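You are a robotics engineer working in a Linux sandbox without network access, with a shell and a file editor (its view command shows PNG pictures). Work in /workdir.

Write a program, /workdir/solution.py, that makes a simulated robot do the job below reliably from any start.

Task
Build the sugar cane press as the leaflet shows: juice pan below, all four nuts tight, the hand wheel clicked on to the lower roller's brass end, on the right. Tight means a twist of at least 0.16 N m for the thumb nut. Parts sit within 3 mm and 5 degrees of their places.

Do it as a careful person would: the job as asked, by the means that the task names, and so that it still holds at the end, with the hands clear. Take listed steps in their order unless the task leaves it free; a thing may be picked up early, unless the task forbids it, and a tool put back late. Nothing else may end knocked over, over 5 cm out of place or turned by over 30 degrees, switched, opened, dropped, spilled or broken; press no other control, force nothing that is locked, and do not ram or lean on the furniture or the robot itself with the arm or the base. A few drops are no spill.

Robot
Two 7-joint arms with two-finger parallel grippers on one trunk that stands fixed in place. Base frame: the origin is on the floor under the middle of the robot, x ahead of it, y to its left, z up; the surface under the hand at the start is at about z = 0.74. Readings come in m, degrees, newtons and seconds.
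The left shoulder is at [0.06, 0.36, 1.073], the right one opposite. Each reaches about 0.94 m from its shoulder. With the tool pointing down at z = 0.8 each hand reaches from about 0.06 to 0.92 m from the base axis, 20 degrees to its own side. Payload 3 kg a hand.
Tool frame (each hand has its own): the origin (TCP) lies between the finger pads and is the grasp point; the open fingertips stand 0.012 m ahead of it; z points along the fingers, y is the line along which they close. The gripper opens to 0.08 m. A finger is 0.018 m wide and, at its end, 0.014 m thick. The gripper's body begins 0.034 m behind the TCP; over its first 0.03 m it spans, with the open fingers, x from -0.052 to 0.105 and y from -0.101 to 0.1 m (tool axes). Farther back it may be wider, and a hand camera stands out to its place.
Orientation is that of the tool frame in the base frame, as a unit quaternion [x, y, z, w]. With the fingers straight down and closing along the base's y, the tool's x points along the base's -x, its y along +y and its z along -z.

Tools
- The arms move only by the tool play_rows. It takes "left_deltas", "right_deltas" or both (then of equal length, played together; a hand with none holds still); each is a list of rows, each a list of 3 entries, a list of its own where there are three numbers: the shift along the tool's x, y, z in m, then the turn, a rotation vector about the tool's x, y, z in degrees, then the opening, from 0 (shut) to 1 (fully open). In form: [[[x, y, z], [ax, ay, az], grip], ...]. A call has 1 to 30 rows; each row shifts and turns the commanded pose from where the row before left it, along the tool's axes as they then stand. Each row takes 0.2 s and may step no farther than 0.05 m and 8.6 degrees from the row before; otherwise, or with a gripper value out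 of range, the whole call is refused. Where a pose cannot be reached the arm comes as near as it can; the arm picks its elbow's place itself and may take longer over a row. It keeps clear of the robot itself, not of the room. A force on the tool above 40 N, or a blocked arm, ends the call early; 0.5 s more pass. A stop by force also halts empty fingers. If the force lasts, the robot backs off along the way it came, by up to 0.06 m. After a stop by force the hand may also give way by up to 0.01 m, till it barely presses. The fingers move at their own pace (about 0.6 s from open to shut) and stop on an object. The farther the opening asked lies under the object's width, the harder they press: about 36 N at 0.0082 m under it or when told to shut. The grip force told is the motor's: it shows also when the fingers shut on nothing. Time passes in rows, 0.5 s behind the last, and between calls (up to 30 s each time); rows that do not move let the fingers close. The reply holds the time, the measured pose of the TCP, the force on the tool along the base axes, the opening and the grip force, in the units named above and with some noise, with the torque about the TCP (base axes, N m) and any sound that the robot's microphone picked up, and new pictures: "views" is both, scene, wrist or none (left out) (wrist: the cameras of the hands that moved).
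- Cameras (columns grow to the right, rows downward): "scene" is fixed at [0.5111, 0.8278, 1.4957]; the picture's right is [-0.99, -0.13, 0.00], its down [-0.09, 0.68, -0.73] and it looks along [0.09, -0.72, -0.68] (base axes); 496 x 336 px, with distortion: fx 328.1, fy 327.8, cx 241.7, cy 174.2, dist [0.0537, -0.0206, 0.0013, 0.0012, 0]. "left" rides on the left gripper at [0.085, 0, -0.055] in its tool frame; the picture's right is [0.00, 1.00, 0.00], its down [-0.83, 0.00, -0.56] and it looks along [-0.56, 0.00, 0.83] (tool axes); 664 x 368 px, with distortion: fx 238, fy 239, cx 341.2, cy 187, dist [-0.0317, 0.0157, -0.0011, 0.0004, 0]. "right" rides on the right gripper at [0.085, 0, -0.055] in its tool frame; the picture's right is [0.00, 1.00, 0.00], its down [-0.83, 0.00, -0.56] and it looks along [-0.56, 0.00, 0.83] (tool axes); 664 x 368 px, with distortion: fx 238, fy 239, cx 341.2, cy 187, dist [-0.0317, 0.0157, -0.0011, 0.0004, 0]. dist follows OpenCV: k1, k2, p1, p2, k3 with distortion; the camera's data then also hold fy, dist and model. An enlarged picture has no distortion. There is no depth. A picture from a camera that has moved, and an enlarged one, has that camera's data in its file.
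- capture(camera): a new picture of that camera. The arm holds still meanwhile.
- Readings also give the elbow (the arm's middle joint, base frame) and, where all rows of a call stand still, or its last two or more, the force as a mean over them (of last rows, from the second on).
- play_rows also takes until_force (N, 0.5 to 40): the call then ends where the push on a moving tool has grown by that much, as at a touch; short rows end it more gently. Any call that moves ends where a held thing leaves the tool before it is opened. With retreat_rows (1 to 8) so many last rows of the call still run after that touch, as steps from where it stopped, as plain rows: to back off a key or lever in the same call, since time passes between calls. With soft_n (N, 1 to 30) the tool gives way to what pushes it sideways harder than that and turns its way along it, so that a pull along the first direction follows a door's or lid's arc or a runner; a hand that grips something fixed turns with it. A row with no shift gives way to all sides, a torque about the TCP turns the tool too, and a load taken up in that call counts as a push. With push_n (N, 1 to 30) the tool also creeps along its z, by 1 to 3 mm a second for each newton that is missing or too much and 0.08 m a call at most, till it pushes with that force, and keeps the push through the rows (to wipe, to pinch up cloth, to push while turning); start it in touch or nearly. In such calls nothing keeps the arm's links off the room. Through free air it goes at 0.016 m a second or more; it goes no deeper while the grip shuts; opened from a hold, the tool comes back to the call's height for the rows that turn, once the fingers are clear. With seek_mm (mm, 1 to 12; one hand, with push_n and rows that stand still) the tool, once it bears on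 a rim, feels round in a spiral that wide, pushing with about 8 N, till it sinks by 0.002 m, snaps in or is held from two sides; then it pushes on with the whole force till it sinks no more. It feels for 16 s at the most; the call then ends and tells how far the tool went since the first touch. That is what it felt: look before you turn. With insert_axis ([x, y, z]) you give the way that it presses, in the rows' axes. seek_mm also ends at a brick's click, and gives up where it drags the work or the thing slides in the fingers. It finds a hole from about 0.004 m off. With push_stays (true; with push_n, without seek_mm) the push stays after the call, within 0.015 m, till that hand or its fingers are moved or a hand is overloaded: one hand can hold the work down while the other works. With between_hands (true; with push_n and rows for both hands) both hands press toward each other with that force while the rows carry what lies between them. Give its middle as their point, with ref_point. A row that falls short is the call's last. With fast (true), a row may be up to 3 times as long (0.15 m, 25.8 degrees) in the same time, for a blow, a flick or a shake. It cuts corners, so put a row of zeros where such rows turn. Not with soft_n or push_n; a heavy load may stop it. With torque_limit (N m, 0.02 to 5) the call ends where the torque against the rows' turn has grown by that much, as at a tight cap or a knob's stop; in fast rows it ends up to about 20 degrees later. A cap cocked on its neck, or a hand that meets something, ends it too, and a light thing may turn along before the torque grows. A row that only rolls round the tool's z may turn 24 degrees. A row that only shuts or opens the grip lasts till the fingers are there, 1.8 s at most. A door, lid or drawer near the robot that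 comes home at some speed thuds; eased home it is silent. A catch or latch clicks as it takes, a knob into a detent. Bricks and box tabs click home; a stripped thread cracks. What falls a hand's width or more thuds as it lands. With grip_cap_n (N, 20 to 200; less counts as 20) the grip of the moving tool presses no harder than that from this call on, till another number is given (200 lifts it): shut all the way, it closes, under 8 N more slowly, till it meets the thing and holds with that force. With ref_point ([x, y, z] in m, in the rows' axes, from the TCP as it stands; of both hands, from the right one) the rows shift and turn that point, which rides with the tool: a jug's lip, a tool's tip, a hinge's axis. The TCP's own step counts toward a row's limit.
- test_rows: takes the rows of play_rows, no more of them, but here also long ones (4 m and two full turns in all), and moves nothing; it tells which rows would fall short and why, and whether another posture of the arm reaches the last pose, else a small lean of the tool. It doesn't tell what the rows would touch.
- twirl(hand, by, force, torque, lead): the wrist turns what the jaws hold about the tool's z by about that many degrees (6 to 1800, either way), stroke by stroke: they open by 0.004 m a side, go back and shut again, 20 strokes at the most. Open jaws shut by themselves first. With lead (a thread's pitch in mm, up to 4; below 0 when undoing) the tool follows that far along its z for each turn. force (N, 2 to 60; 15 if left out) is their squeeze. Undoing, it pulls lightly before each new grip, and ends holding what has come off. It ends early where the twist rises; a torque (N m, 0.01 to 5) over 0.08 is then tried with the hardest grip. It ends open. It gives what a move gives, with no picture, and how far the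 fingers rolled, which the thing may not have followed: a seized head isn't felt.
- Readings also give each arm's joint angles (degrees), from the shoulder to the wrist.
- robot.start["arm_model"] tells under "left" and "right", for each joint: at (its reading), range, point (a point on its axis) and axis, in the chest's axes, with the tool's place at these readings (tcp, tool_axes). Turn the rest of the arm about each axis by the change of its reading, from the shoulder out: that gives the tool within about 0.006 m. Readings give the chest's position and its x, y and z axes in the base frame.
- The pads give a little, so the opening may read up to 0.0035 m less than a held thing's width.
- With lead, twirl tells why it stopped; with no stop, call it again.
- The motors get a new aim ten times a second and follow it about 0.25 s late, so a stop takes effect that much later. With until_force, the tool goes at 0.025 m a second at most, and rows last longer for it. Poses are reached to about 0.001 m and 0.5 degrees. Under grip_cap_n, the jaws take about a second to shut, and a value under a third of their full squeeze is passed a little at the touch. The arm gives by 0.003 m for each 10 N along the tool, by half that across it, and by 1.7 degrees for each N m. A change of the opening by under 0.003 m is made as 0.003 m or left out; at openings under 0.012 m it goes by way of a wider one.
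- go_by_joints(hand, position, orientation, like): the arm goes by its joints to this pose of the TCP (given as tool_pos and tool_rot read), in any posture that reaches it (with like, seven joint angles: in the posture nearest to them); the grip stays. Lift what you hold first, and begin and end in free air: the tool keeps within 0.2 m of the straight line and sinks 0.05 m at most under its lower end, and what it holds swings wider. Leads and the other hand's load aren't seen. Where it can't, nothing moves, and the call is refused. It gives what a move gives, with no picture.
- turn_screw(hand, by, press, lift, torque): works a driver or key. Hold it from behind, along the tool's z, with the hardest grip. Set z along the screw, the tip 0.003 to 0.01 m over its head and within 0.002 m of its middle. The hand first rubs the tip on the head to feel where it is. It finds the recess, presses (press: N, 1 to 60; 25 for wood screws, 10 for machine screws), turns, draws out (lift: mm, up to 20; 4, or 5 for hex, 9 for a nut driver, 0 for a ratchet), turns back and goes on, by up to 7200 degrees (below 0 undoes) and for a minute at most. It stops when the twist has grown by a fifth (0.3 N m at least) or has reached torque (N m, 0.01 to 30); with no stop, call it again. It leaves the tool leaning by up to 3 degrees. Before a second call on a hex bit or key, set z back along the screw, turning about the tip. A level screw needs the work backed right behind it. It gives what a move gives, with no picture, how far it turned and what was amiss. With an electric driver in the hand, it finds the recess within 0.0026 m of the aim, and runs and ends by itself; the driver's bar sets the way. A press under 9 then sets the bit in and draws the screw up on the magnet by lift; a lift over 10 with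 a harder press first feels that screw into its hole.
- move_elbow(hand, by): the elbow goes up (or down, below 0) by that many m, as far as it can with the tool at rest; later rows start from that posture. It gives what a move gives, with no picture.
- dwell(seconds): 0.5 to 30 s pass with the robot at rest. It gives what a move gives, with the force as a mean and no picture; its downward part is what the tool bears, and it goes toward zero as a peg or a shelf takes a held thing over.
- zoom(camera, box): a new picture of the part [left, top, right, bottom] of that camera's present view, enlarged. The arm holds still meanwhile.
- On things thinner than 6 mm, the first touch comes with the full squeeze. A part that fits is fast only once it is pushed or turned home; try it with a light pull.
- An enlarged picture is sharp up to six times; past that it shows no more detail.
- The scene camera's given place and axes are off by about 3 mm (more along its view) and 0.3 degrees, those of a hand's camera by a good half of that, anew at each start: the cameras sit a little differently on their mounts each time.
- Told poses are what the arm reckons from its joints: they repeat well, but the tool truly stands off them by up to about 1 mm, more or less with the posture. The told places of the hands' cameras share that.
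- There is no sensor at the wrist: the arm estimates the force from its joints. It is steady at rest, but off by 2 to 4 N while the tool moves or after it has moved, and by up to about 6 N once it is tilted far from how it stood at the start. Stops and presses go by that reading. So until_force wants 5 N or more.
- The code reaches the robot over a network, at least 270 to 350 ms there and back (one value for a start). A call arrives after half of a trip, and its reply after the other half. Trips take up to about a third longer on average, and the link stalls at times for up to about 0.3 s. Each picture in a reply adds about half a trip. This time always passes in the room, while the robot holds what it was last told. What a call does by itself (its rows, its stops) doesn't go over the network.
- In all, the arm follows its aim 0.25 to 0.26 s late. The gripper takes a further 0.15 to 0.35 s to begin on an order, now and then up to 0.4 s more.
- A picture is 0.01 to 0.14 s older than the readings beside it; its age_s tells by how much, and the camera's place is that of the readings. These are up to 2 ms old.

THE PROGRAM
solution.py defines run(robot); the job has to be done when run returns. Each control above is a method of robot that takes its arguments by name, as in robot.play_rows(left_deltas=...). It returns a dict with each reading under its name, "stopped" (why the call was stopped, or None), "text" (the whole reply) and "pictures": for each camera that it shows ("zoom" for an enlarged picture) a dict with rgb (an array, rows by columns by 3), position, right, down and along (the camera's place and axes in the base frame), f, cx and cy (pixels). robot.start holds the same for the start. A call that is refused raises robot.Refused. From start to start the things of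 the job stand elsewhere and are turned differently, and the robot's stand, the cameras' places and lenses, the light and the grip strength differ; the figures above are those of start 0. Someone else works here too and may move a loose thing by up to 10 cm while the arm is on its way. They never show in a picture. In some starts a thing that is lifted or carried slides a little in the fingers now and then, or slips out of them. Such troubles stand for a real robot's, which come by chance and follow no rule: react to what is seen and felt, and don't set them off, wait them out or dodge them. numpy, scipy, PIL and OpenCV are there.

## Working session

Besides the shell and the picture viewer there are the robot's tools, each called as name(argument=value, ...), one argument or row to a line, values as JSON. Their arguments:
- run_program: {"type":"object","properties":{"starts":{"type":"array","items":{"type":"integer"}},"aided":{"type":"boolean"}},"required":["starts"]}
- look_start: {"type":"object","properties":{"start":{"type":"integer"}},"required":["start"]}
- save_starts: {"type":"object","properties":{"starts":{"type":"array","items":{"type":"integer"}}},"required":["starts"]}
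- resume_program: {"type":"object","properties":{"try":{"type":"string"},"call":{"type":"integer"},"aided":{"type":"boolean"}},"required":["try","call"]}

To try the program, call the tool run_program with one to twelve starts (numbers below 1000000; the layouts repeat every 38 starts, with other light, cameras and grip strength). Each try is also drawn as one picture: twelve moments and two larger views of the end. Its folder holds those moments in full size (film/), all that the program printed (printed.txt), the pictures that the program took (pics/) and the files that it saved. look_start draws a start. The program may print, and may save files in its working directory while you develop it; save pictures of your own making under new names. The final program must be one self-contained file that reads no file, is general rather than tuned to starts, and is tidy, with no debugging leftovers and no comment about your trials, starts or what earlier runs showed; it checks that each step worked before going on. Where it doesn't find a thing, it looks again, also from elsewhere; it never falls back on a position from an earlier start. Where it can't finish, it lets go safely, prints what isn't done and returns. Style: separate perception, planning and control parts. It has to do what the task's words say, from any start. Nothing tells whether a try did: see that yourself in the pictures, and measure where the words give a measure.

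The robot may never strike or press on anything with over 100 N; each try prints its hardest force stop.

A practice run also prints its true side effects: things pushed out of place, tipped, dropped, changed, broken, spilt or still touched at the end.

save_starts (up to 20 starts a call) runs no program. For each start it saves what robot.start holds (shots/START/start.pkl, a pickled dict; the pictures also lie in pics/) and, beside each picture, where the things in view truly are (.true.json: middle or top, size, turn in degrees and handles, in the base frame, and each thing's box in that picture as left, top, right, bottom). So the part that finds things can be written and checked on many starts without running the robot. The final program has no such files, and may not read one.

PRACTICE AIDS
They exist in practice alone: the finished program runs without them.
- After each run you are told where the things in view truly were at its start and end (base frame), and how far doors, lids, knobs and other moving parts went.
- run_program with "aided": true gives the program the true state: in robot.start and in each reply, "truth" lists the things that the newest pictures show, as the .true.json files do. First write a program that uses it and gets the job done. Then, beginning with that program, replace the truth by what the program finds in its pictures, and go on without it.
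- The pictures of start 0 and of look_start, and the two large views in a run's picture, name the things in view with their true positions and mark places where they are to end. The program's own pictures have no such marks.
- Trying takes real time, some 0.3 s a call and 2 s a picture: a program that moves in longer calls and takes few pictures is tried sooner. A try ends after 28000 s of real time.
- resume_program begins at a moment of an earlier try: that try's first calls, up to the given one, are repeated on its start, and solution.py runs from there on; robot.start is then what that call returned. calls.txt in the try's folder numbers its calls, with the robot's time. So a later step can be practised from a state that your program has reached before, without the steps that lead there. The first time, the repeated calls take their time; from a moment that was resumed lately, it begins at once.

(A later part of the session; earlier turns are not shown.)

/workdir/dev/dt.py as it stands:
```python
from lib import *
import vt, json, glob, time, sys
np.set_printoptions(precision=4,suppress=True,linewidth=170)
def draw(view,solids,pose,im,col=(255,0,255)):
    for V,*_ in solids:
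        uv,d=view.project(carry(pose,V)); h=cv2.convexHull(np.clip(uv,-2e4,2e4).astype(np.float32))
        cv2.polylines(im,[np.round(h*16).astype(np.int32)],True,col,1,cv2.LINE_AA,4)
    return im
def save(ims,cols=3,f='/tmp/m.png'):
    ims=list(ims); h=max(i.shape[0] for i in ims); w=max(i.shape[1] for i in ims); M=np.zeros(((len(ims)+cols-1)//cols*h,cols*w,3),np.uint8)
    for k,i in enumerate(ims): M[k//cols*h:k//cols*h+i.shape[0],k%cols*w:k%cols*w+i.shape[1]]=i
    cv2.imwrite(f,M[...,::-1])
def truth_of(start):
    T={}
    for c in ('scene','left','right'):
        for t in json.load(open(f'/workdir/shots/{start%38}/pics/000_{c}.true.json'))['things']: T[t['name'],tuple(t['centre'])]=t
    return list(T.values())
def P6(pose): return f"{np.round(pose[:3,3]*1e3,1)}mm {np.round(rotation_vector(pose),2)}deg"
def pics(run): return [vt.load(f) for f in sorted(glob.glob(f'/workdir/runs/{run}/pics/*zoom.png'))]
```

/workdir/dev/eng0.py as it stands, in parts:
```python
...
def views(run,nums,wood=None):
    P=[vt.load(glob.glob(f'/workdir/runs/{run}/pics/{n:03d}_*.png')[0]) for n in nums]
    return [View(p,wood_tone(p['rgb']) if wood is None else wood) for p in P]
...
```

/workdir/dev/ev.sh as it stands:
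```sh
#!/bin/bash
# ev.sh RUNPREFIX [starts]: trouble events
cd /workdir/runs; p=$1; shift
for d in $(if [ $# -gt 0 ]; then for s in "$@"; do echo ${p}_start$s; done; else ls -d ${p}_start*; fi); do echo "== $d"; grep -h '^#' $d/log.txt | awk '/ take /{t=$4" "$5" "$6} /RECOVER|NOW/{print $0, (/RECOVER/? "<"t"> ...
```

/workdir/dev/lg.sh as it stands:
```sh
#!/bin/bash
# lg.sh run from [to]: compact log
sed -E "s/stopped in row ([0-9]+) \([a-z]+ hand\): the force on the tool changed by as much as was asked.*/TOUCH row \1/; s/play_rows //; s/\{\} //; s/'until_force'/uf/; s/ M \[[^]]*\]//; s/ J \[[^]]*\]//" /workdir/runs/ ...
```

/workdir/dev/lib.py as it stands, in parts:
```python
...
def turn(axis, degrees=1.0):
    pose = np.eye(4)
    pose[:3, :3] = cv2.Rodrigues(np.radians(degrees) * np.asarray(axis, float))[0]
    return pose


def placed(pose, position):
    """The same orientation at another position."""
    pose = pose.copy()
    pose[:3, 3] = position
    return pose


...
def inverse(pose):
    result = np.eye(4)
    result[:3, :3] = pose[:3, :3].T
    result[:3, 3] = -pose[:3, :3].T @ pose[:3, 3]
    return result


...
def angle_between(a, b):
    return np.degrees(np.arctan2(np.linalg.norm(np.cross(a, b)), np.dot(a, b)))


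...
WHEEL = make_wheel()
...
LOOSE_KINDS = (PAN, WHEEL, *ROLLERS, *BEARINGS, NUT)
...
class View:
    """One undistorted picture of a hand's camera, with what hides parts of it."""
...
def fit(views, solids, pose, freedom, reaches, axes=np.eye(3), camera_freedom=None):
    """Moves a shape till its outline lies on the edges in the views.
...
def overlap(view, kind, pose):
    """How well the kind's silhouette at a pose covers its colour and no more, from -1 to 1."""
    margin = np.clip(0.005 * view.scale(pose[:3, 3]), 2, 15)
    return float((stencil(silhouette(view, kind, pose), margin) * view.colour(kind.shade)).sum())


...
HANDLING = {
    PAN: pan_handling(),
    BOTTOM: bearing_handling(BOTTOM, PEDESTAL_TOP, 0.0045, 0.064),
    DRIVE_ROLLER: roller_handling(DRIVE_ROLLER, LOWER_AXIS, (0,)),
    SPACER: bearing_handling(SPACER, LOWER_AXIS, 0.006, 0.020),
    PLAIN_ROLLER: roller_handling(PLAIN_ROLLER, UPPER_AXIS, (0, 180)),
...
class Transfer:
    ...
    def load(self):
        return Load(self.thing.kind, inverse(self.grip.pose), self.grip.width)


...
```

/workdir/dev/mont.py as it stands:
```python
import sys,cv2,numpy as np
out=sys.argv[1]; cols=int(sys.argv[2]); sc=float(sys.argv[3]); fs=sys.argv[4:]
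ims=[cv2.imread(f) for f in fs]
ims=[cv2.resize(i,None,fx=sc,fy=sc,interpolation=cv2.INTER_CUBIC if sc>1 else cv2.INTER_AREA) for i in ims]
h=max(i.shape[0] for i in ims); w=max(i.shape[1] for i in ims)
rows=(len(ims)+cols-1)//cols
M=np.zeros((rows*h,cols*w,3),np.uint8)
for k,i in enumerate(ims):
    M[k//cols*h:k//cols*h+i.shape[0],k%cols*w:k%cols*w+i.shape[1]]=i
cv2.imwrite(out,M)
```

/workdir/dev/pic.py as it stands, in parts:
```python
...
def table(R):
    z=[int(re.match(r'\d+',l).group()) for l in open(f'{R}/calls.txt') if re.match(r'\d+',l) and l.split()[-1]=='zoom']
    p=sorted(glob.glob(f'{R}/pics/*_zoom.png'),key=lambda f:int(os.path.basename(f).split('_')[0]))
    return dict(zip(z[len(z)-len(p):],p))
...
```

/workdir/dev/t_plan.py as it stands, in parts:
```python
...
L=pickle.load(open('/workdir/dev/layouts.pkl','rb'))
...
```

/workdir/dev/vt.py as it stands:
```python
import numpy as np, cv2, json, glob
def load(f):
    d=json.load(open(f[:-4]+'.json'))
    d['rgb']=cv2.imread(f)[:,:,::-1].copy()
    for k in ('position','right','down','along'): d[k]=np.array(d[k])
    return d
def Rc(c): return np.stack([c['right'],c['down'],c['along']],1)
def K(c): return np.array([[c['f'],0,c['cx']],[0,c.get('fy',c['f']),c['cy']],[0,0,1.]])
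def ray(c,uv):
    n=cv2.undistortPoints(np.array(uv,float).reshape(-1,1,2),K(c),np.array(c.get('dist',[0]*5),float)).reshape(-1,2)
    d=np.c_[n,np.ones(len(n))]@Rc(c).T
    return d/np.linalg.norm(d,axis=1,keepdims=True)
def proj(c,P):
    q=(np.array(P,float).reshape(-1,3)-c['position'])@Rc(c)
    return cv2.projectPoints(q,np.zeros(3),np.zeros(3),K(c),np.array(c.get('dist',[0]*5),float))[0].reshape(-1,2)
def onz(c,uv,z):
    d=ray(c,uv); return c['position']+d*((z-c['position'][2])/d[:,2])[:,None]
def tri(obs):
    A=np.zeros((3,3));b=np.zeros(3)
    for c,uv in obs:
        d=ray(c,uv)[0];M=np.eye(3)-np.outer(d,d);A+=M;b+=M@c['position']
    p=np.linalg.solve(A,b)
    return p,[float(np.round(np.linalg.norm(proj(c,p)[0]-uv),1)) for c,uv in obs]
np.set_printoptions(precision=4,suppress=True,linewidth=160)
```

run_program(
  starts=[41,45],
  aided=true,
)

```text
start 41: the program ran to its end; ended at 1371 s after 358 calls; force stops 0; side effects: none; picture: runs/033_start41/film.png
truly, at the start (base frame, m): juice pan middle [0.634, -0.285, 0.755], turned -53.0 degrees; bottom bearing middle [0.572, 0.362, 0.751], turned -160.0 degrees; bottom bearing middle [0.463, 0.421, 0.751], turned 1.0 degrees; spacer bearing middle [0.554, 0.116, 0.765], turned -6.0 degrees; spacer bearing middle [0.451, 0.254, 0.765], turned -17.0 degrees; clamp bearing middle [0.472, 0.15, 0.756], turned -46.0 degrees; clamp bearing middle [0.569, -0.138, 0.756], turned -31.0 degrees; drive roller middle [0.678, 0.369, 0.77], turned 161.0 degrees; plain roller middle [0.758, 0.356, 0.77], turned 161.0 degrees; thumb nut middle [0.493, 0.024, 0.748], turned 148.0 degrees; thumb nut middle [0.48, -0.132, 0.748], turned -157.0 degrees; thumb nut middle [0.519, -0.06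, 0.748], turned -44.0 degrees; thumb nut middle [0.508, -0.225, 0.748], turned -175.0 degrees; hand wheel middle [0.753, -0.111, 0.805], turned 113.0 degrees; wheel holder middle [0.752, -0.107, 0.757], turned -67.0 degrees
truly, at the end (base frame, m): juice pan middle [0.657, 0.09, 0.767], turned 90.0 degrees; bottom bearing middle [0.657, 0.153, 0.821], turned -90.0 degrees; bottom bearing middle [0.658, 0.027, 0.821], turned 90.0 degrees; spacer bearing middle [0.657, 0.153, 0.857], turned 90.0 degrees; spacer bearing middle [0.658, 0.027, 0.857], turned -90.0 degrees; clamp bearing middle [0.658, 0.153, 0.898], turned -90.0 degrees; clamp bearing middle [0.657, 0.027, 0.898], turned -90.0 degrees; drive roller middle [0.657, 0.078, 0.832], turned -179.0 degrees; plain roller middle [0.658, 0.092, 0.882], turned -180.0 degrees; thumb nut middle [0.627, 0.152, 0.923], turned 172.0 degrees; thumb nut middle [0.687, 0.028, 0.923], turned -125.0 degrees; thumb nut middle [0.687, 0.152, 0.923], turned -23.0 degrees; thumb nut middle [0.627, 0.028, 0.923], turned -158.0 degrees; hand wheel middle [0.658, -0.006, 0.831], turned 179.0 degrees; clay lid middle [0.562, 0.74, 0.757], turned -90.0 degrees
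Trouble: the spacer bearing slipped.
The press is built.

start 45: the program ran to its end; ended at 2433 s after 824 calls; force stops 0; side effects: none; picture: runs/033_start45/film.png
truly, at the start (base frame, m): juice pan middle [0.7, -0.244, 0.755], turned -97.0 degrees; bottom bearing middle [0.498, 0.323, 0.751], turned 151.0 degrees; bottom bearing middle [0.477, 0.553, 0.751], turned -29.0 degrees; spacer bearing middle [0.6, 0.256, 0.765], turned 69.0 degrees; spacer bearing middle [0.516, -0.118, 0.765], turned 19.0 degrees; clamp bearing middle [0.474, 0.208, 0.756], turned -105.0 degrees; clamp bearing middle [0.489, 0.095, 0.756], turned -121.0 degrees; drive roller middle [0.622, 0.413, 0.77], turned 162.0 degrees; plain roller middle [0.702, 0.4, 0.77], turned 162.0 degrees; thumb nut middle [0.525, -0.011, 0.748], turned 105.0 degrees; thumb nut middle [0.452, -0.01, 0.748], turned 116.0 degrees; thumb nut middle [0.453, -0.095, 0.748], turned -171.0 degrees; thumb nut middle [0.56, -0.27, 0.748], turned -32.0 degrees; hand wheel middle [0.666, -0.018, 0.805], turned 103.0 degrees; roller rest middle [0.662, 0.414, 0.748], turned -108.0 degrees; wheel holder middle [0.665, -0.014, 0.757], turned -77.0 degrees
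truly, at the end (base frame, m): juice pan middle [0.656, 0.139, 0.767], turned -91.0 degrees; bottom bearing middle [0.658, 0.203, 0.821], turned 90.0 degrees; bottom bearing middle [0.657, 0.079, 0.821], turned -90.0 degrees; spacer bearing middle [0.657, 0.203, 0.857], turned 90.0 degrees; spacer bearing middle [0.657, 0.078, 0.857], turned 90.0 degrees; clamp bearing middle [0.657, 0.203, 0.898], turned -90.0 degrees; clamp bearing middle [0.657, 0.078, 0.898], turned -90.0 degrees; drive roller middle [0.657, 0.131, 0.832], turned 180.0 degrees; plain roller middle [0.657, 0.143, 0.882], turned -180.0 degrees; thumb nut middle [0.687, 0.202, 0.923], turned 113.0 degrees; thumb nut middle [0.627, 0.078, 0.923], turned 125.0 degrees; thumb nut middle [0.687, 0.078, 0.923], turned -159.0 degrees; thumb nut middle [0.627, 0.202, 0.923], turned 99.0 degrees; hand wheel middle [0.666, -0.026, 0.792], turned -78.0 degrees
Trouble: the hand wheel does not go to its seat.
Trouble: the hand wheel is not where it was.
Trouble: the hand wheel is not where it was.
Trouble: the hand wheel is not where it was.
Trouble: the hand wheel is not where it was.
Trouble: the hand wheel is not where it was.
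Trouble: the hand wheel is not where it was.
Trouble: the hand wheel is not where it was.
Trouble: the hand wheel is not where it was.
Trouble: the hand wheel is not where it was.
Trouble: the hand wheel is not where it was.
Trouble: the hand wheel is not where it was.
Trouble: the hand wheel is not where it was.
Trouble: the hand wheel is not where it was.
Trouble: the hand wheel is not where it was.
Trouble: the hand wheel is not where it was.
Trouble: the hand wheel is not where it was.
Trouble: the hand wheel is not where it was.
Trouble: the hand wheel is not where it was.
Trouble: the hand wheel is not where it was.
Trouble: the hand wheel is not where it was.
Trouble: the hand wheel is not where it was.
Trouble: the hand wheel is not where it was.
Trouble: the hand wheel is not where it was.
Trouble: the hand wheel is not where it was.
Trouble: the hand wheel is not where it was.
Trouble: the hand wheel is not where it was.
Trouble: the hand wheel is not where it was.
Trouble: the hand wheel is not where it was.
Trouble: the hand wheel is not where it was.
Not fitted: hand wheel
```

```bash
cd /workdir; W=260 dev/ev.sh 033 41; W=260 dev/ev.sh 033 45 | head -12; grep -n '^#' runs/033_start45/log.txt | grep -A12 'take.*hand wheel' | head -14 | cut -c1-250
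```

```text
== 033_start41
52 the spacer bearing slipped <left spacer bearing>
62 NOW spacer bearing [0.5537 0.1221 0.765 ] views [59, 62] (('spa', 0.553, 0.121, 0.765, 1, 0.74), 85, array([0., 0., 1.])) true [([0.553, 0.121, 0.765], -5, 0)] 
62 NOW looked [0.5524 0.0954 0.8574] missing [] 
84 NOW spacer bearing [ 0.4363 -0.3509  0.765 ] views [81, 84] (('spa', 0.435, -0.351, 0.765, 1, 0.71), -30, array([0., 0., 1.])) true [([0.437, -0.351, 0.765], -120, 0)] 
== 033_start45
124 NOW bottom bearing [ 0.4368 -0.2406  0.751 ] views [121, 124] (('bot', 0.436, -0.241, 0.751, 1, 0.49), -180, array([0., 0., 1.])) true [([0.438, -0.241, 0.751], 90, 0)] 
354 the hand wheel does not go to its seat <right hand wheel>
369 NOW hand wheel [ 0.665  -0.0173  0.8045] views [366, 369] None true [([0.666, -0.026, 0.792], -78, 57)] 
378 NOW hand wheel [ 0.6613 -0.0042  0.8045] views [375, 378] (('han', 0.65, -0.016, 0.804, 1, 0.4), 26, array([ 0.1, -0. ,  1. ])) true [([0.666, -0.026, 0.792], -78, 57)] 
378 NOW looked [ 0.6547 -0.0112  0.8327] missing [] 
381 the hand wheel is not where it was <right hand wheel>
391 NOW hand wheel [ 0.6568 -0.0152  0.8045] views [388, 391] None true [([0.666, -0.026, 0.792], -78, 57)] 
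397 NOW hand wheel [ 0.663  -0.0081  0.8045] views [394, 397] (('han', 0.649, -0.016, 0.804, 1, 0.41), 27, array([ 0.1, -0. ,  1. ])) true [([0.666, -0.026, 0.792], -78, 57)] 
397 NOW looked [ 0.6755 -0.0785  0.8744] missing [] 
401 the hand wheel is not where it was <right hand wheel>
412 NOW hand wheel [ 0.6564 -0.0159  0.8045] views [409, 412] None true [([0.666, -0.026, 0.792], -78, 57)] 
265:# 320 take right hand wheel [ 0.665  -0.0173  0.8045] to SEAT [0.6564 0.0434 0.832 ] 1.0 1.3 cpu 42
272:# 330 held hand wheel [ 1.2 -0.9  0.5]mm [ 0.   -2.23  0.03]deg {'brass': 0.0, 'red': 0.73} 0.0253 true [([-0.9, 0.4, -1.6], -82.0, 88)]
277:# 335 held hand wheel [0.1 0.1 0.3]mm [-0.31 -6.13 -0.01]deg {'brass': 0.33, 'red': 0.88} 0.0253 true [([-2.7, 2.1, -2.1], -89.0, 85)]
282:# 340 held hand wheel [0.7 0.6 0.6]mm [-0.08  3.01  0.01]deg {'brass': 0.35, 'red': 0.14} 0.0253 true [([-5.4, 1.7, -1.3], -90.0, 66)]
287:# 345 held hand wheel [ 0.8 -0.1 -1.8]mm [ 0.08 -0.02 -0.  ]deg {'brass': 0.53, 'red': 0.08} 0.0253 true [([-7.1, 1.0, -1.0], -90.0, 52)]
292:# 350 held hand wheel [ 0.8  0.2 -0.6]mm [ 0.05 -0.14 -0.01]deg {'brass': 0.48, 'red': 0.08} 0.0253 true [([-8.1, 0.8, 0.7], -90.0, 52)]
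297:# 354 RECOVER the hand wheel does not go to its seat
300:# 358 held hand wheel [ 0.4  0.5 -0.1]mm [ 0.14  0.71 -0.01]deg {'brass': 0.6, 'red': 0.09} 0.0253 true [([-9.5, 1.6, 1.1], -77.0, 51)]
308:# 369 NOW hand wheel [ 0.665  -0.0173  0.8045] views [366, 369] None true [([0.666, -0.026, 0.792], -78.0, 57)]
312:# 378 NOW hand wheel [ 0.6613 -0.0042  0.8045] views [375, 378] (('han', 0.65, -0.016, 0.804, 1.0, 0.4), 26, array([ 0.1, -0. ,  1. ])) true [([0.666, -0.026, 0.792], -78.0, 57)]
313:# 378 NOW looked [ 0.6547 -0.0112  0.8327] missing []
314:# 378 take right hand wheel [ 0.65   -0.0158  0.8045] to SEAT [0.6564 0.0434 0.832 ] 1.0 1.3 cpu 52
316:# 381 RECOVER the hand wheel is not where it was
321:# 391 NOW hand wheel [ 0.6568 -0.0152  0.8045] views [388, 391] None true [([0.666, -0.026, 0.792], -78.0, 57)]
```

View /workdir/runs/033_start45/film.png

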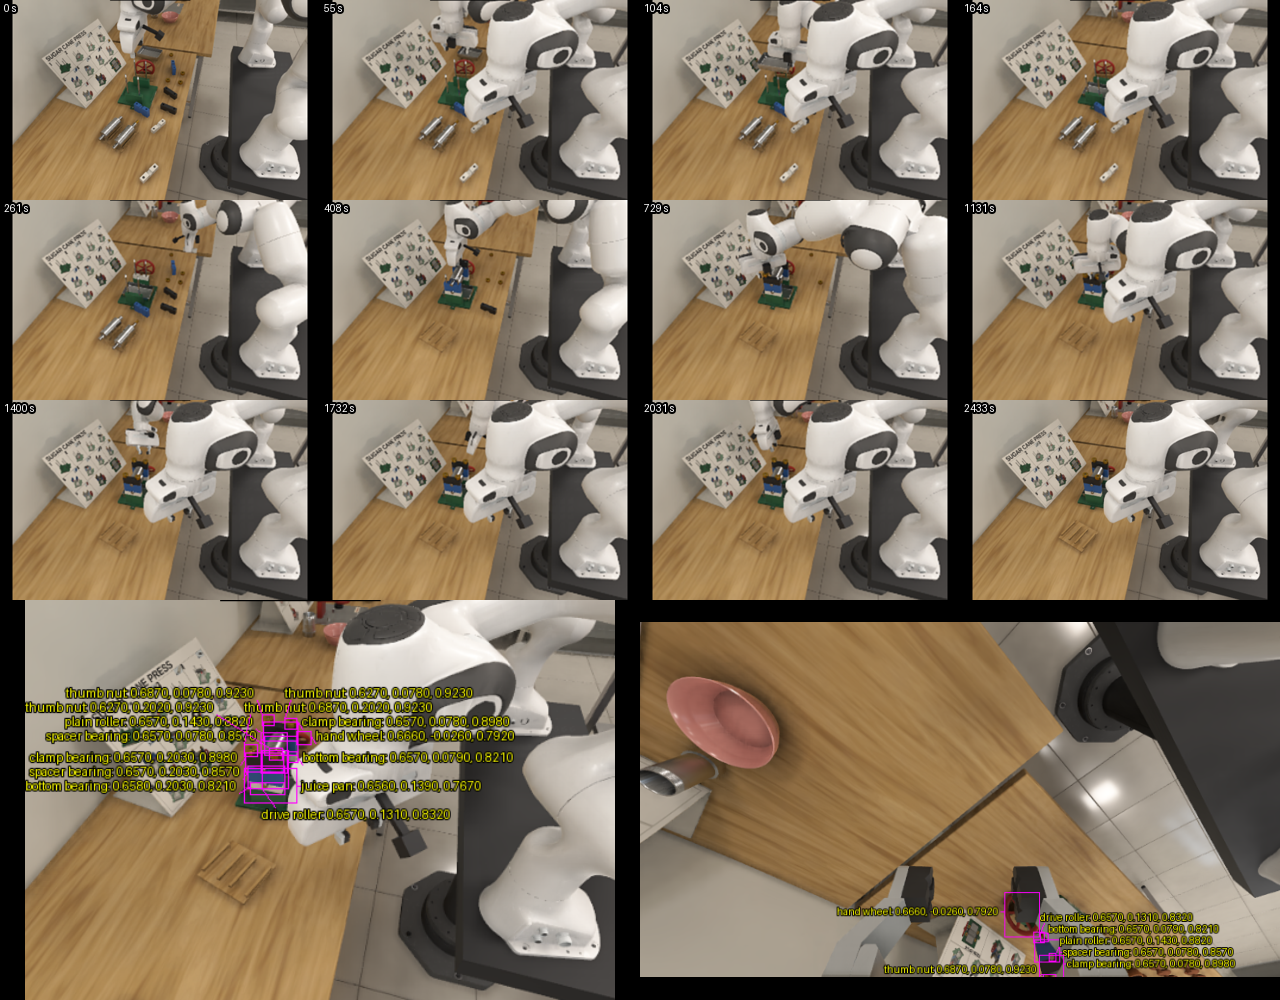

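```bash
cd /workdir; W=170 dev/lg.sh 033_start45 320 366 | cut -c1-170; ls runs/033_start45/*.jpg; echo; W=170 dev/lg.sh 033_start41 328 360 | cut -c1-170
```

```text
# 320 installed True thumb nut cpu 42 true [([0.627, 0.202, 0.923], 99.0, 0)] [0.6271 0.2015 0.9225]
# 320 take right hand wheel [ 0.665  -0.0173  0.8045] to SEAT [0.6564 0.0434 0.832 ] 1.0 1.3 cpu 42
322 1242.4 right 16 [0.6796, -0.0833, 0.8745] F [-1.1, -0.5, 0.6] w 0.0369 0.0  
324 1244.5 right 2 [0.674, -0.0601, 0.8473] F [0.0, -1.4, 0.9] w 0.0369 0.1  
325 1247.4 right 10 {uf: 7.0} [0.667, -0.0307, 0.8063] F [-0.6, -0.9, 0.3] w 0.0369 0.1  
326 1248.9 right 1 [0.6674, -0.0309, 0.8073] F [-1.2, -1.0, 0.6] w 0.0253 36.0  
327 1250.7 right 4 [0.667, -0.0314, 0.8805] F [0.3, -1.2, -1.7] w 0.0253 36.2  
329 1252.8 right 3 [0.6565, -0.0104, 0.8359] F [-0.8, -1.1, 1.9] w 0.0253 36.3  
# 330 held hand wheel [ 1.2 -0.9  0.5]mm [ 0.   -2.23  0.03]deg {'brass': 0.0, 'red': 0.73} 0.0253 true [([-0.9, 0.4, -1.6], -82.0, 88)]
331 1254.6 right 1 [0.6568, -0.0104, 0.8356] F [-1.9, -0.7, 2.6] w 0.0253 36.2  
332 1255.7 right 1 [0.6571, -0.0024, 0.8358] F [-1.5, -1.0, 3.2] w 0.0253 36.3  
333 1257.8 right 11 {uf: 7.0} [0.6575, 0.0077, 0.8351] F [-1.5, -0.3, -0.1] w 0.0253 36.0 TOUCH row 6
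334 1259.5 right 2 {uf: 15} [0.6567, -0.011, 0.8357] F [-1.5, 0.1, 3.1] w 0.0253 36.2  
# 335 held hand wheel [0.1 0.1 0.3]mm [-0.31 -6.13 -0.01]deg {'brass': 0.33, 'red': 0.88} 0.0253 true [([-2.7, 2.1, -2.1], -89.0, 85)]
336 1261.3 right 1 [0.6574, -0.0115, 0.8348] F [-1.0, -0.7, 2.7] w 0.0253 35.8  
337 1262.5 right 1 [0.6572, -0.003, 0.8349] F [-0.7, -1.7, 3.8] w 0.0253 36.4  
338 1264.8 right 11 {uf: 7.0} [0.657, 0.0081, 0.8335] F [-1.5, -1.8, -0.2] w 0.0253 35.9 TOUCH row 7
339 1266.5 right 2 {uf: 15} [0.6571, -0.0113, 0.8328] F [-0.2, 1.1, -3.1] w 0.0253 35.6  
# 340 held hand wheel [0.7 0.6 0.6]mm [-0.08  3.01  0.01]deg {'brass': 0.35, 'red': 0.14} 0.0253 true [([-5.4, 1.7, -1.3], -90.0, 66)]
341 1268.4 right 1 [0.6561, -0.0122, 0.8323] F [-0.7, 0.8, 0.7] w 0.0253 35.5  
342 1269.5 right 1 [0.6564, -0.0036, 0.8311] F [-0.4, -1.8, -1.5] w 0.0253 35.7  
343 1272.1 right 11 {uf: 7.0} [0.6564, 0.0123, 0.8303] F [-0.9, -2.0, -4.0] w 0.0253 36.0 TOUCH row 8
344 1274.1 right 3 {uf: 15} [0.6561, -0.0121, 0.8338] F [0.2, -0.1, -3.1] w 0.0253 36.0  
# 345 held hand wheel [ 0.8 -0.1 -1.8]mm [ 0.08 -0.02 -0.  ]deg {'brass': 0.53, 'red': 0.08} 0.0253 true [([-7.1, 1.0, -1.0], -90.0, 52)]
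346 1275.9 right 1 [0.6577, -0.0113, 0.8329] F [-0.4, -0.7, -3.2] w 0.0253 36.5  
347 1277.2 right 1 [0.658, -0.0028, 0.8325] F [-0.6, -0.9, -2.7] w 0.0253 36.0  
348 1279.8 right 11 {uf: 7.0} [0.6585, 0.0122, 0.8308] F [-0.6, -1.7, -3.5] w 0.0253 35.5 TOUCH row 9
349 1281.6 right 3 {uf: 15} [0.6575, -0.0109, 0.8337] F [-2.2, 0.5, -1.2] w 0.0253 36.3  
# 350 held hand wheel [ 0.8  0.2 -0.6]mm [ 0.05 -0.14 -0.01]deg {'brass': 0.48, 'red': 0.08} 0.0253 true [([-8.1, 0.8, 0.7], -90.0, 52)]
351 1283.6 right 1 [0.6549, -0.0119, 0.8323] F [-0.4, -1.1, -0.9] w 0.0253 36.0  
352 1284.7 right 1 [0.6547, -0.0029, 0.8311] F [-0.1, -0.5, -2.4] w 0.0253 35.6  
353 1287.2 right 11 {uf: 7.0} [0.6551, 0.0124, 0.8305] F [0.3, -0.6, -4.5] w 0.0253 36.1 TOUCH row 8
354 1289.1 right 3 {uf: 15} [0.6547, -0.0112, 0.8327] F [-1.2, -0.3, -2.6] w 0.0253 36.2  
# 354 RECOVER the hand wheel does not go to its seat
355 1290.2 right 1 {uf: 15} [0.6545, -0.0119, 0.8317] F [-0.8, -0.2, -2.8] w 0.0253 36.1  
357 1292.2 right 3 [0.6795, -0.0843, 0.8702] F [-0.2, 0.0, -2.1] w 0.0253 35.5  
# 358 held hand wheel [ 0.4  0.5 -0.1]mm [ 0.14  0.71 -0.01]deg {'brass': 0.6, 'red': 0.09} 0.0253 true [([-9.5, 1.6, 1.1], -77.0, 51)]
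359 1294.3 right 2 [0.6686, -0.0358, 0.8487] F [-1.1, -0.9, -1.1] w 0.0253 35.9  
360 1297.7 right 11 {uf: 7.0} [0.6685, -0.0364, 0.7995] F [-0.8, -1.1, 1.3] w 0.0253 35.8 TOUCH row 11
361 1299.7 right 1 [0.6687, -0.0366, 0.7996] F [-0.5, -1.7, 1.3] w 0.0323 0.5  
362 1301.4 right 3 [0.6798, -0.0851, 0.8654] F [-0.3, -0.1, 0.0] w 0.0323 0.1  
364 1308.8 right 30 [0.7162, -0.0236, 0.9382] F [-0.7, 0.3, -0.5] w 0.0323 0.1  
365 1310.4 right 3 [0.7207, -0.0182, 0.9454] F [-0.6, 1.5, 0.8] w 0.0323 0.0  
runs/033_start45/held_095.jpg
runs/033_start45/held_246.jpg
runs/033_start45/held_267.jpg
runs/033_start45/held_309.jpg
runs/033_start45/held_345.jpg

328 1324.7 right 4 [0.7572, -0.1258, 0.882] F [-1.1, 1.6, -3.8] w 0.0251 42.3  
330 1327.2 right 6 [0.6566, -0.0604, 0.8358] F [1.1, 1.8, -3.7] w 0.0251 42.0  
# 331 held hand wheel [-1.1 -0.8 -1.4]mm [ 0.43  0.17 -0.07]deg {'brass': 0.0, 'red': 0.78} 0.0251 true [([-1.0, 0.3, -1.6], -170.0, 90)]
332 1329.2 right 1 [0.6572, -0.0586, 0.8362] F [-0.6, 0.9, -4.1] w 0.0251 42.2  
333 1330.3 right 1 [0.6566, -0.0494, 0.836] F [-0.3, 0.0, -2.2] w 0.0251 41.6  
334 1333.3 right 11 {uf: 7.0} [0.657, -0.0197, 0.8359] F [0.4, -4.2, -4.4] w 0.0251 41.8  
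335 1334.9 right 3 [0.6574, -0.0196, 0.8357] F [-2.0, -8.7, -3.5] w 0.0251 42.1  
336 1336.5 right 3 [0.6574, -0.0195, 0.8357] F [-2.1, -12.8, -4.8] w 0.0251 41.8  
337 1338.0 right 3 [0.6584, -0.0196, 0.8356] F [-2.8, -17.7, -4.8] w 0.0251 42.0  
338 1339.4 right 3 [0.6588, -0.0196, 0.8355] F [-4.8, -20.0, -4.5] w 0.0251 41.7  
339 1340.9 right 3 [0.6586, -0.0185, 0.8351] F [-5.7, -22.1, -4.7] w 0.0251 42.0  {'heard': 'snap'}
340 1342.4 right 3 [0.6577, -0.0187, 0.8362] F [2.1, -1.3, -5.4] w 0.0251 42.1  
341 1343.8 right 3 [0.6576, -0.0189, 0.8364] F [1.2, 2.4, -5.7] w 0.0251 41.9  
342 1345.3 right 3 [0.6571, -0.0219, 0.8364] F [0.7, 1.9, -6.2] w 0.0251 42.1  
343 1346.8 right 3 [0.6569, -0.0237, 0.8364] F [0.6, 2.4, -5.7] w 0.0251 42.0  
344 1348.2 right 3 [0.6572, -0.0253, 0.8363] F [0.5, 3.6, -5.8] w 0.0251 41.7  
345 1349.7 right 3 [0.657, -0.0259, 0.8363] F [0.6, 5.1, -5.2] w 0.0251 41.5  
346 1351.2 right 3 [0.6568, -0.026, 0.8362] F [1.5, 7.9, -5.5] w 0.0251 42.2  
347 1352.7 right 3 [0.6566, -0.0261, 0.8362] F [1.8, 11.0, -5.5] w 0.0251 41.9  
348 1354.4 right 3 [0.6565, -0.0261, 0.8362] F [1.9, 9.5, -5.6] w 0.0251 42.2  
349 1355.9 right 3 [0.6567, -0.0261, 0.8362] F [-0.8, 5.2, -4.9] w 0.0251 41.8  
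350 1357.3 right 3 [0.6569, -0.026, 0.836] F [-0.6, 1.8, -5.1] w 0.0251 41.1  
351 1358.8 right 3 [0.6566, -0.0252, 0.8368] F [0.4, -0.2, -6.5] w 0.0251 42.2  
352 1360.3 right 3 [0.6571, -0.0235, 0.8366] F [-0.2, 0.5, -5.6] w 0.0251 42.1  
353 1361.8 right 3 [0.6573, -0.0227, 0.8365] F [-0.1, -0.5, -5.3] w 0.0251 41.7  
354 1363.2 right 1 [0.6572, -0.0224, 0.838] F [0.1, 0.5, -1.4] w 0.0323 0.1  
355 1364.8 right 3 [0.6566, -0.0723, 0.9036] F [0.2, 2.1, -2.3] w 0.0323 0.1  
# 356 installed True hand wheel cpu 73 true [([0.658, -0.006, 0.831], 179.0, 90)] [ 0.6562 -0.0069  0.832 ]
358 1371.1 right 18 [0.3904, -0.5087, 1.0944] F [-0.6, 1.4, -0.5] w 0.0323 0.1  
```

```bash
cd /workdir; cat dev/pic.py; grep -h "held hand wheel" runs/030_start*/log.txt | cut -c1-170; python dev/pic.py 033_start45 3 0.6 330 335 340 345 366 369
```

```text
# pic.py RUN cols scale call... (or file names) -> /tmp/m.png
import sys,re,glob,os,subprocess
def table(R):
    z=[int(re.match(r'\d+',l).group()) for l in open(f'{R}/calls.txt') if re.match(r'\d+',l) and l.split()[-1]=='zoom']
    p=sorted(glob.glob(f'{R}/pics/*_zoom.png'),key=lambda f:int(os.path.basename(f).split('_')[0]))
    return dict(zip(z[len(z)-len(p):],p))
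if __name__=='__main__':
    R='/workdir/runs/'+sys.argv[1]; T=table(R)
    if len(sys.argv)<3: print(list(T)); sys.exit()
    fs=[T[min(T,key=lambda n:abs(n-int(a)))] if a.isdigit() else f'{R}/{a}' for a in sys.argv[4:]]
    if os.path.exists('/tmp/m.png'): os.remove('/tmp/m.png')
    subprocess.run(['python','/workdir/dev/mont.py','/tmp/m.png',sys.argv[2],sys.argv[3],*fs])
# 284 held hand wheel [-0.8 -1.  -1.3]mm [ 0.73 -1.65 -0.08]deg {'brass': 0.0, 'red': 0.64} 0.0254 true [([-2.0, -0.3, -2.5], 58.0, 91)]
# 288 held hand wheel [-0.8 -0.9 -1.2]mm [ 0.36 -1.88 -0.06]deg {'brass': 0.0, 'red': 0.71} 0.0254 true [([-1.5, -0.6, -2.6], -90.0, 88)]
# 279 held hand wheel [-0.2  0.8 -2.1]mm [ 0.66 -1.16 -0.13]deg {'brass': 0.0, 'red': 0.73} 0.0252 true [([-0.9, -0.6, -1.6], 93.0, 92)]
# 283 held hand wheel [-0.7 -0.1 -0.3]mm [ 0.65 -0.78 -0.07]deg {'brass': 0.0, 'red': 0.8} 0.0252 true [([-0.7, -0.9, -1.7], -101.0, 89)]
# 315 held hand wheel [ 0.  -0.5 -3.9]mm [ 0.3  -0.93 -0.06]deg {'brass': 0.0, 'red': 0.75} 0.0254 true [([-1.4, 0.3, -2.1], 111.0, 92)]
# 319 held hand wheel [-1.1 -0.4 -3.5]mm [ 0.14 -0.83 -0.04]deg {'brass': 0.0, 'red': 0.74} 0.0254 true [([-1.5, -0.1, -2.6], -62.0, 89)]
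# 293 held hand wheel [-0.8  0.1 -1.6]mm [ 0.16 -0.78 -0.01]deg {'brass': 0.0, 'red': 0.6} 0.0251 true [([-0.7, 0.1, -1.3], 96.0, 92)]
# 297 held hand wheel [-1.3 -0.3 -0.9]mm [-0.04 -0.6   0.02]deg {'brass': 0.0, 'red': 0.7} 0.0251 true [([-0.3, -0.9, -1.9], -76.0, 89)]
# 289 held hand wheel [ 0.2  0.2 -2.9]mm [ 0.63 -1.61 -0.08]deg {'brass': 0.0, 'red': 0.67} 0.0255 true [([-2.1, 0.8, -2.6], 80.0, 92)]
# 293 held hand wheel [-0.3  0.6 -2.4]mm [ 0.4  -1.52 -0.04]deg {'brass': 0.0, 'red': 0.71} 0.0252 true [([-1.7, -0.1, -2.7], -92.0, 88)]
```

View /tmp/m.png

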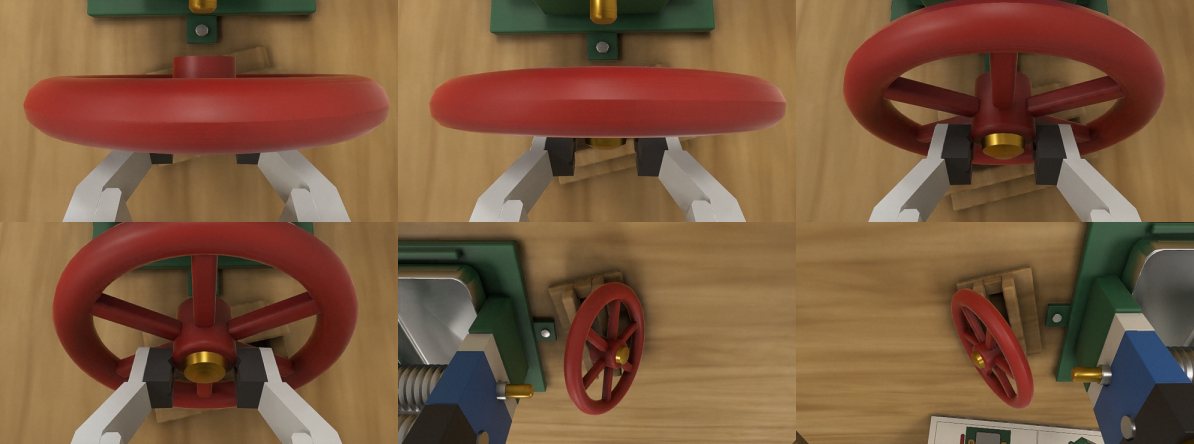

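```bash
cd /workdir/dev; export OMP_NUM_THREADS=1; python - <<'E'
from t_plan2 import *
for s in L:
    o=L[s]; f=o['frame'][:3,3]
    h=[t for t in o['truth'] if t['name']=='wheel holder']; w=[t for t in o['truth'] if t['name']=='hand wheel']
    if s==0: print(h,w)
    if w:
        d=np.array(w[0]['centre'])-f
        if np.hypot(d[0],d[1]+0.12)<0.14: print(s,'wheel rel',d[:2].round(3),w[0]['yaw'],'holder',h and (np.array(h[0]['centre'])-f)[:2].round(3))
    else: print(s,'no wheel')
E
python pic.py 033_start45 2 1 366 369
```

```text
[{'name': 'wheel holder', 'centre': [0.798, -0.142, 0.757], 'size': [0.07, 0.1, 0.034], 'yaw': -75.0, 'tilt': 0, 'foot_top_z': [0.74, 0.774], 'box': [389, 175, 428, 228]}] [{'name': 'hand wheel', 'centre': [0.799, -0.146, 0.805], 'size': [0.119, 0.119, 0.031], 'yaw': 105.0, 'tilt': 92, 'foot_top_z': [0.745, 0.865], 'box': [406, 188, 427, 254]}]
0 wheel rel [ 0.091 -0.189] 105.0 holder [ 0.09  -0.185]
1 wheel rel [-0.069 -0.162] 101.0 holder [-0.07  -0.158]
2 wheel rel [ 0.066 -0.238] 125.0 holder []
3 wheel rel [ 0.097 -0.202] 113.0 holder []
4 wheel rel [ 0.012 -0.213] 117.0 holder [ 0.01  -0.209]
5 wheel rel [ 0.039 -0.192] 61.0 holder []
7 wheel rel [ 0.01  -0.156] 103.0 holder []
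8 wheel rel [ 0.027 -0.187] 60.0 holder [ 0.029 -0.183]
9 wheel rel [-0.046 -0.17 ] 64.0 holder [-0.044 -0.166]
10 wheel rel [-0.012 -0.208] 123.0 holder []
11 wheel rel [ 0.044 -0.245] 111.0 holder []
12 wheel rel [ 0.019 -0.157] 102.0 holder []
13 wheel rel [ 0.064 -0.22 ] 79.0 holder [ 0.065 -0.216]
14 wheel rel [-0.026 -0.162] 96.0 holder []
15 wheel rel [ 0.087 -0.163] 118.0 holder [ 0.085 -0.16 ]
16 wheel rel [ 0.017 -0.211] 93.0 holder [ 0.017 -0.208]
17 wheel rel [-0.058 -0.217] 108.0 holder [-0.059 -0.213]
18 wheel rel [ 0.01  -0.209] 90.0 holder [ 0.01  -0.205]
19 wheel rel [-0.102 -0.152] 81.0 holder [-0.101 -0.148]
20 wheel rel [ 0.001 -0.228] 112.0 holder [-0.    -0.224]
21 wheel rel [ 0.038 -0.243] 107.0 holder [ 0.037 -0.239]
22 wheel rel [-0.011 -0.214] 77.0 holder []
23 wheel rel [ 0.093 -0.197] 112.0 holder [ 0.091 -0.193]
24 wheel rel [-0.057 -0.231] 80.0 holder [-0.057 -0.228]
25 wheel rel [-0.002 -0.227] 59.0 holder []
27 wheel rel [-0.004 -0.165] 63.0 holder []
28 wheel rel [ 0.056 -0.221] 89.0 holder []
29 wheel rel [ 0.056 -0.211] 108.0 holder [ 0.055 -0.207]
30 wheel rel [ 0.053 -0.204] 114.0 holder [ 0.052 -0.201]
31 wheel rel [ 0.079 -0.182] 89.0 holder []
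32 wheel rel [ 0.057 -0.225] 101.0 holder [ 0.056 -0.221]
33 wheel rel [ 0.064 -0.172] 69.0 holder []
34 wheel rel [ 0.08  -0.223] 64.0 holder []
35 wheel rel [-0.014 -0.204] 100.0 holder [-0.015 -0.2  ]
37 wheel rel [ 0.072 -0.173] 90.0 holder []
```

View /tmp/m.png

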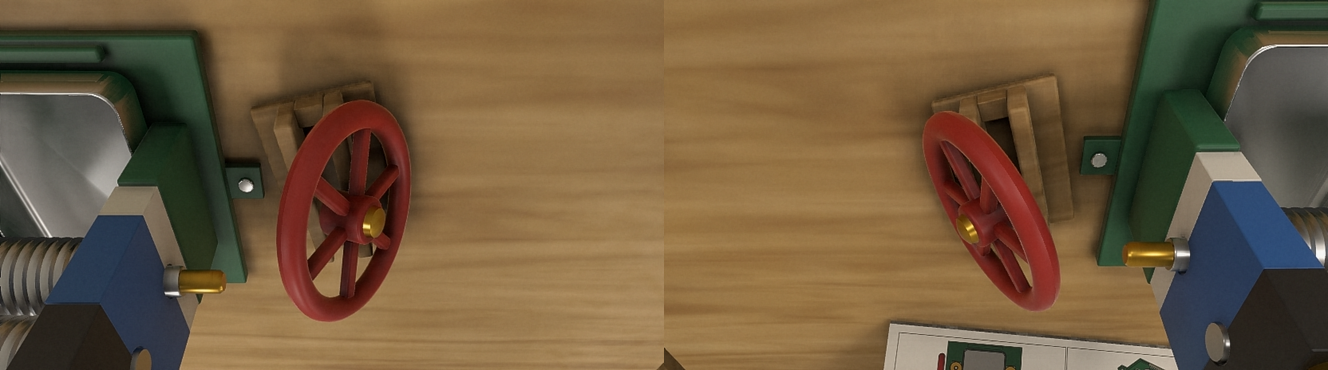

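```bash
cd /workdir/dev; cat > vw.py <<'E'
from dt import *
import pickle, pic, functools
KINDS={k.name:k for k in LOOSE_KINDS}
@functools.lru_cache(None)
def _run(run):
    R='/workdir/runs/'+run; return pic.table(R),{v['n']:v for v in pickle.load(open(R+'/views.pkl','rb'))}
def numbers(run): return list(_run(run)[1])
def getview(run,n):
    T,V=_run(run); v=V[n]; rgb=cv2.imread(T[n])[:,:,::-1].copy()
    view=View({**v['pic'],'rgb':rgb},*v['args']); view.rgb=rgb; view.truth=v['truth']; view.n=n; return view
def true(view,kind,near):
    T=sorted([t for t in view.truth or [] if t['name']==kind.name],key=lambda t:np.linalg.norm(np.subtract(t['centre'],near)))
    return T and (T[0]['centre'],T[0]['yaw'],T[0]['tilt'])
E
cat > /tmp/t1.py <<'E'
import sys; sys.path.insert(0,'/workdir/dev')
from vw import *
R='033_start45'
g=[g for g in HANDLING[WHEEL].grips if g.seats][0]; print(P6(g.pose),g.awkwardness)
ims=[]
for n in (330,335,340,345,350,358):
    v=getview(R,n); base=v.tool@inverse(g.pose); out=[]
    for sw in (0,-12,12,-25,25,-40,40):
        t0=time.time()
        pose=placed(turn(v.tool[:3,1],sw)@base,base[:3,3])
        r=fit([v],WHEEL.solids,pose,(0.003,0.0005,0.003,0.5,4,0.2),(0.006,0.003,0.0015,0.001),v.tool[:3,:3])
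        out.append((round(r.agreement['red'],2),round(overlap(v,WHEEL,r.pose),2),round(angle_between(Z,r.pose[:3,1])),r.pose))
    print(n,[o[:3] for o in out],true(v,WHEEL,base[:3,3]),round(time.time()-t0,1))
    b=max(out,key=lambda o:o[0]); print('   ',b[3][:3,3])
E
OMP_NUM_THREADS=1 python /tmp/t1.py
```

```text
[  0.  -17.1   3.4]mm [-104.09 -104.09  -37.89]deg 0.05
330 [(0.71, 0.67, 92), (0.69, 0.6, 95), (0.66, 0.67, 92), (0.04, 0.02, 109), (0.04, 0.05, 66), (0.1, 0.03, 127), (0.04, 0.05, 53)] ([0.657, 0.005, 0.833], -82.0, 88) 0.1
    [0.6555 0.0079 0.8326]
335 [(0.88, 0.79, 96), (0.62, 0.75, 101), (0.49, 0.31, 81), (0.43, 0.59, 104), (0.52, 0.3, 81), (0.06, 0.07, 117), (0.02, 0.04, 48)] ([0.658, 0.004, 0.833], -89.0, 85) 0.1
    [0.6563 0.0078 0.8334]
340 [(0.09, 0.15, 84), (0.12, 0.26, 89), (0.1, 0.04, 71), (0.69, 0.69, 114), (0.1, 0.08, 64), (0.68, 0.69, 114), (0.11, 0.07, 30)] ([0.658, 0.003, 0.829], -90.0, 66) 0.1
    [0.6571 0.007  0.8297]
345 [(0.07, 0.13, 84), (0.07, 0.15, 93), (0.06, 0.05, 73), (0.82, 0.72, 128), (0.07, 0.09, 55), (0.82, 0.72, 128), (0.06, 0.09, 54)] ([0.657, 0.002, 0.828], -90.0, 52) 0.1
    [0.6557 0.0049 0.828 ]
350 [(0.07, 0.13, 83), (0.06, 0.15, 93), (0.05, 0.05, 73), (0.82, 0.72, 128), (0.07, 0.09, 54), (0.82, 0.72, 128), (0.07, 0.09, 53)] ([0.658, 0.003, 0.828], -90.0, 52) 0.1
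    [0.6574 0.0061 0.828 ]
358 [(0.08, 0.15, 84), (0.1, 0.17, 93), (0.06, 0.06, 73), (0.82, 0.72, 129), (0.06, 0.09, 58), (0.82, 0.72, 129), (0.06, 0.08, 52)] ([0.678, -0.071, 0.864], -77.0, 51) 0.1
    [ 0.6763 -0.0682  0.8642]
```

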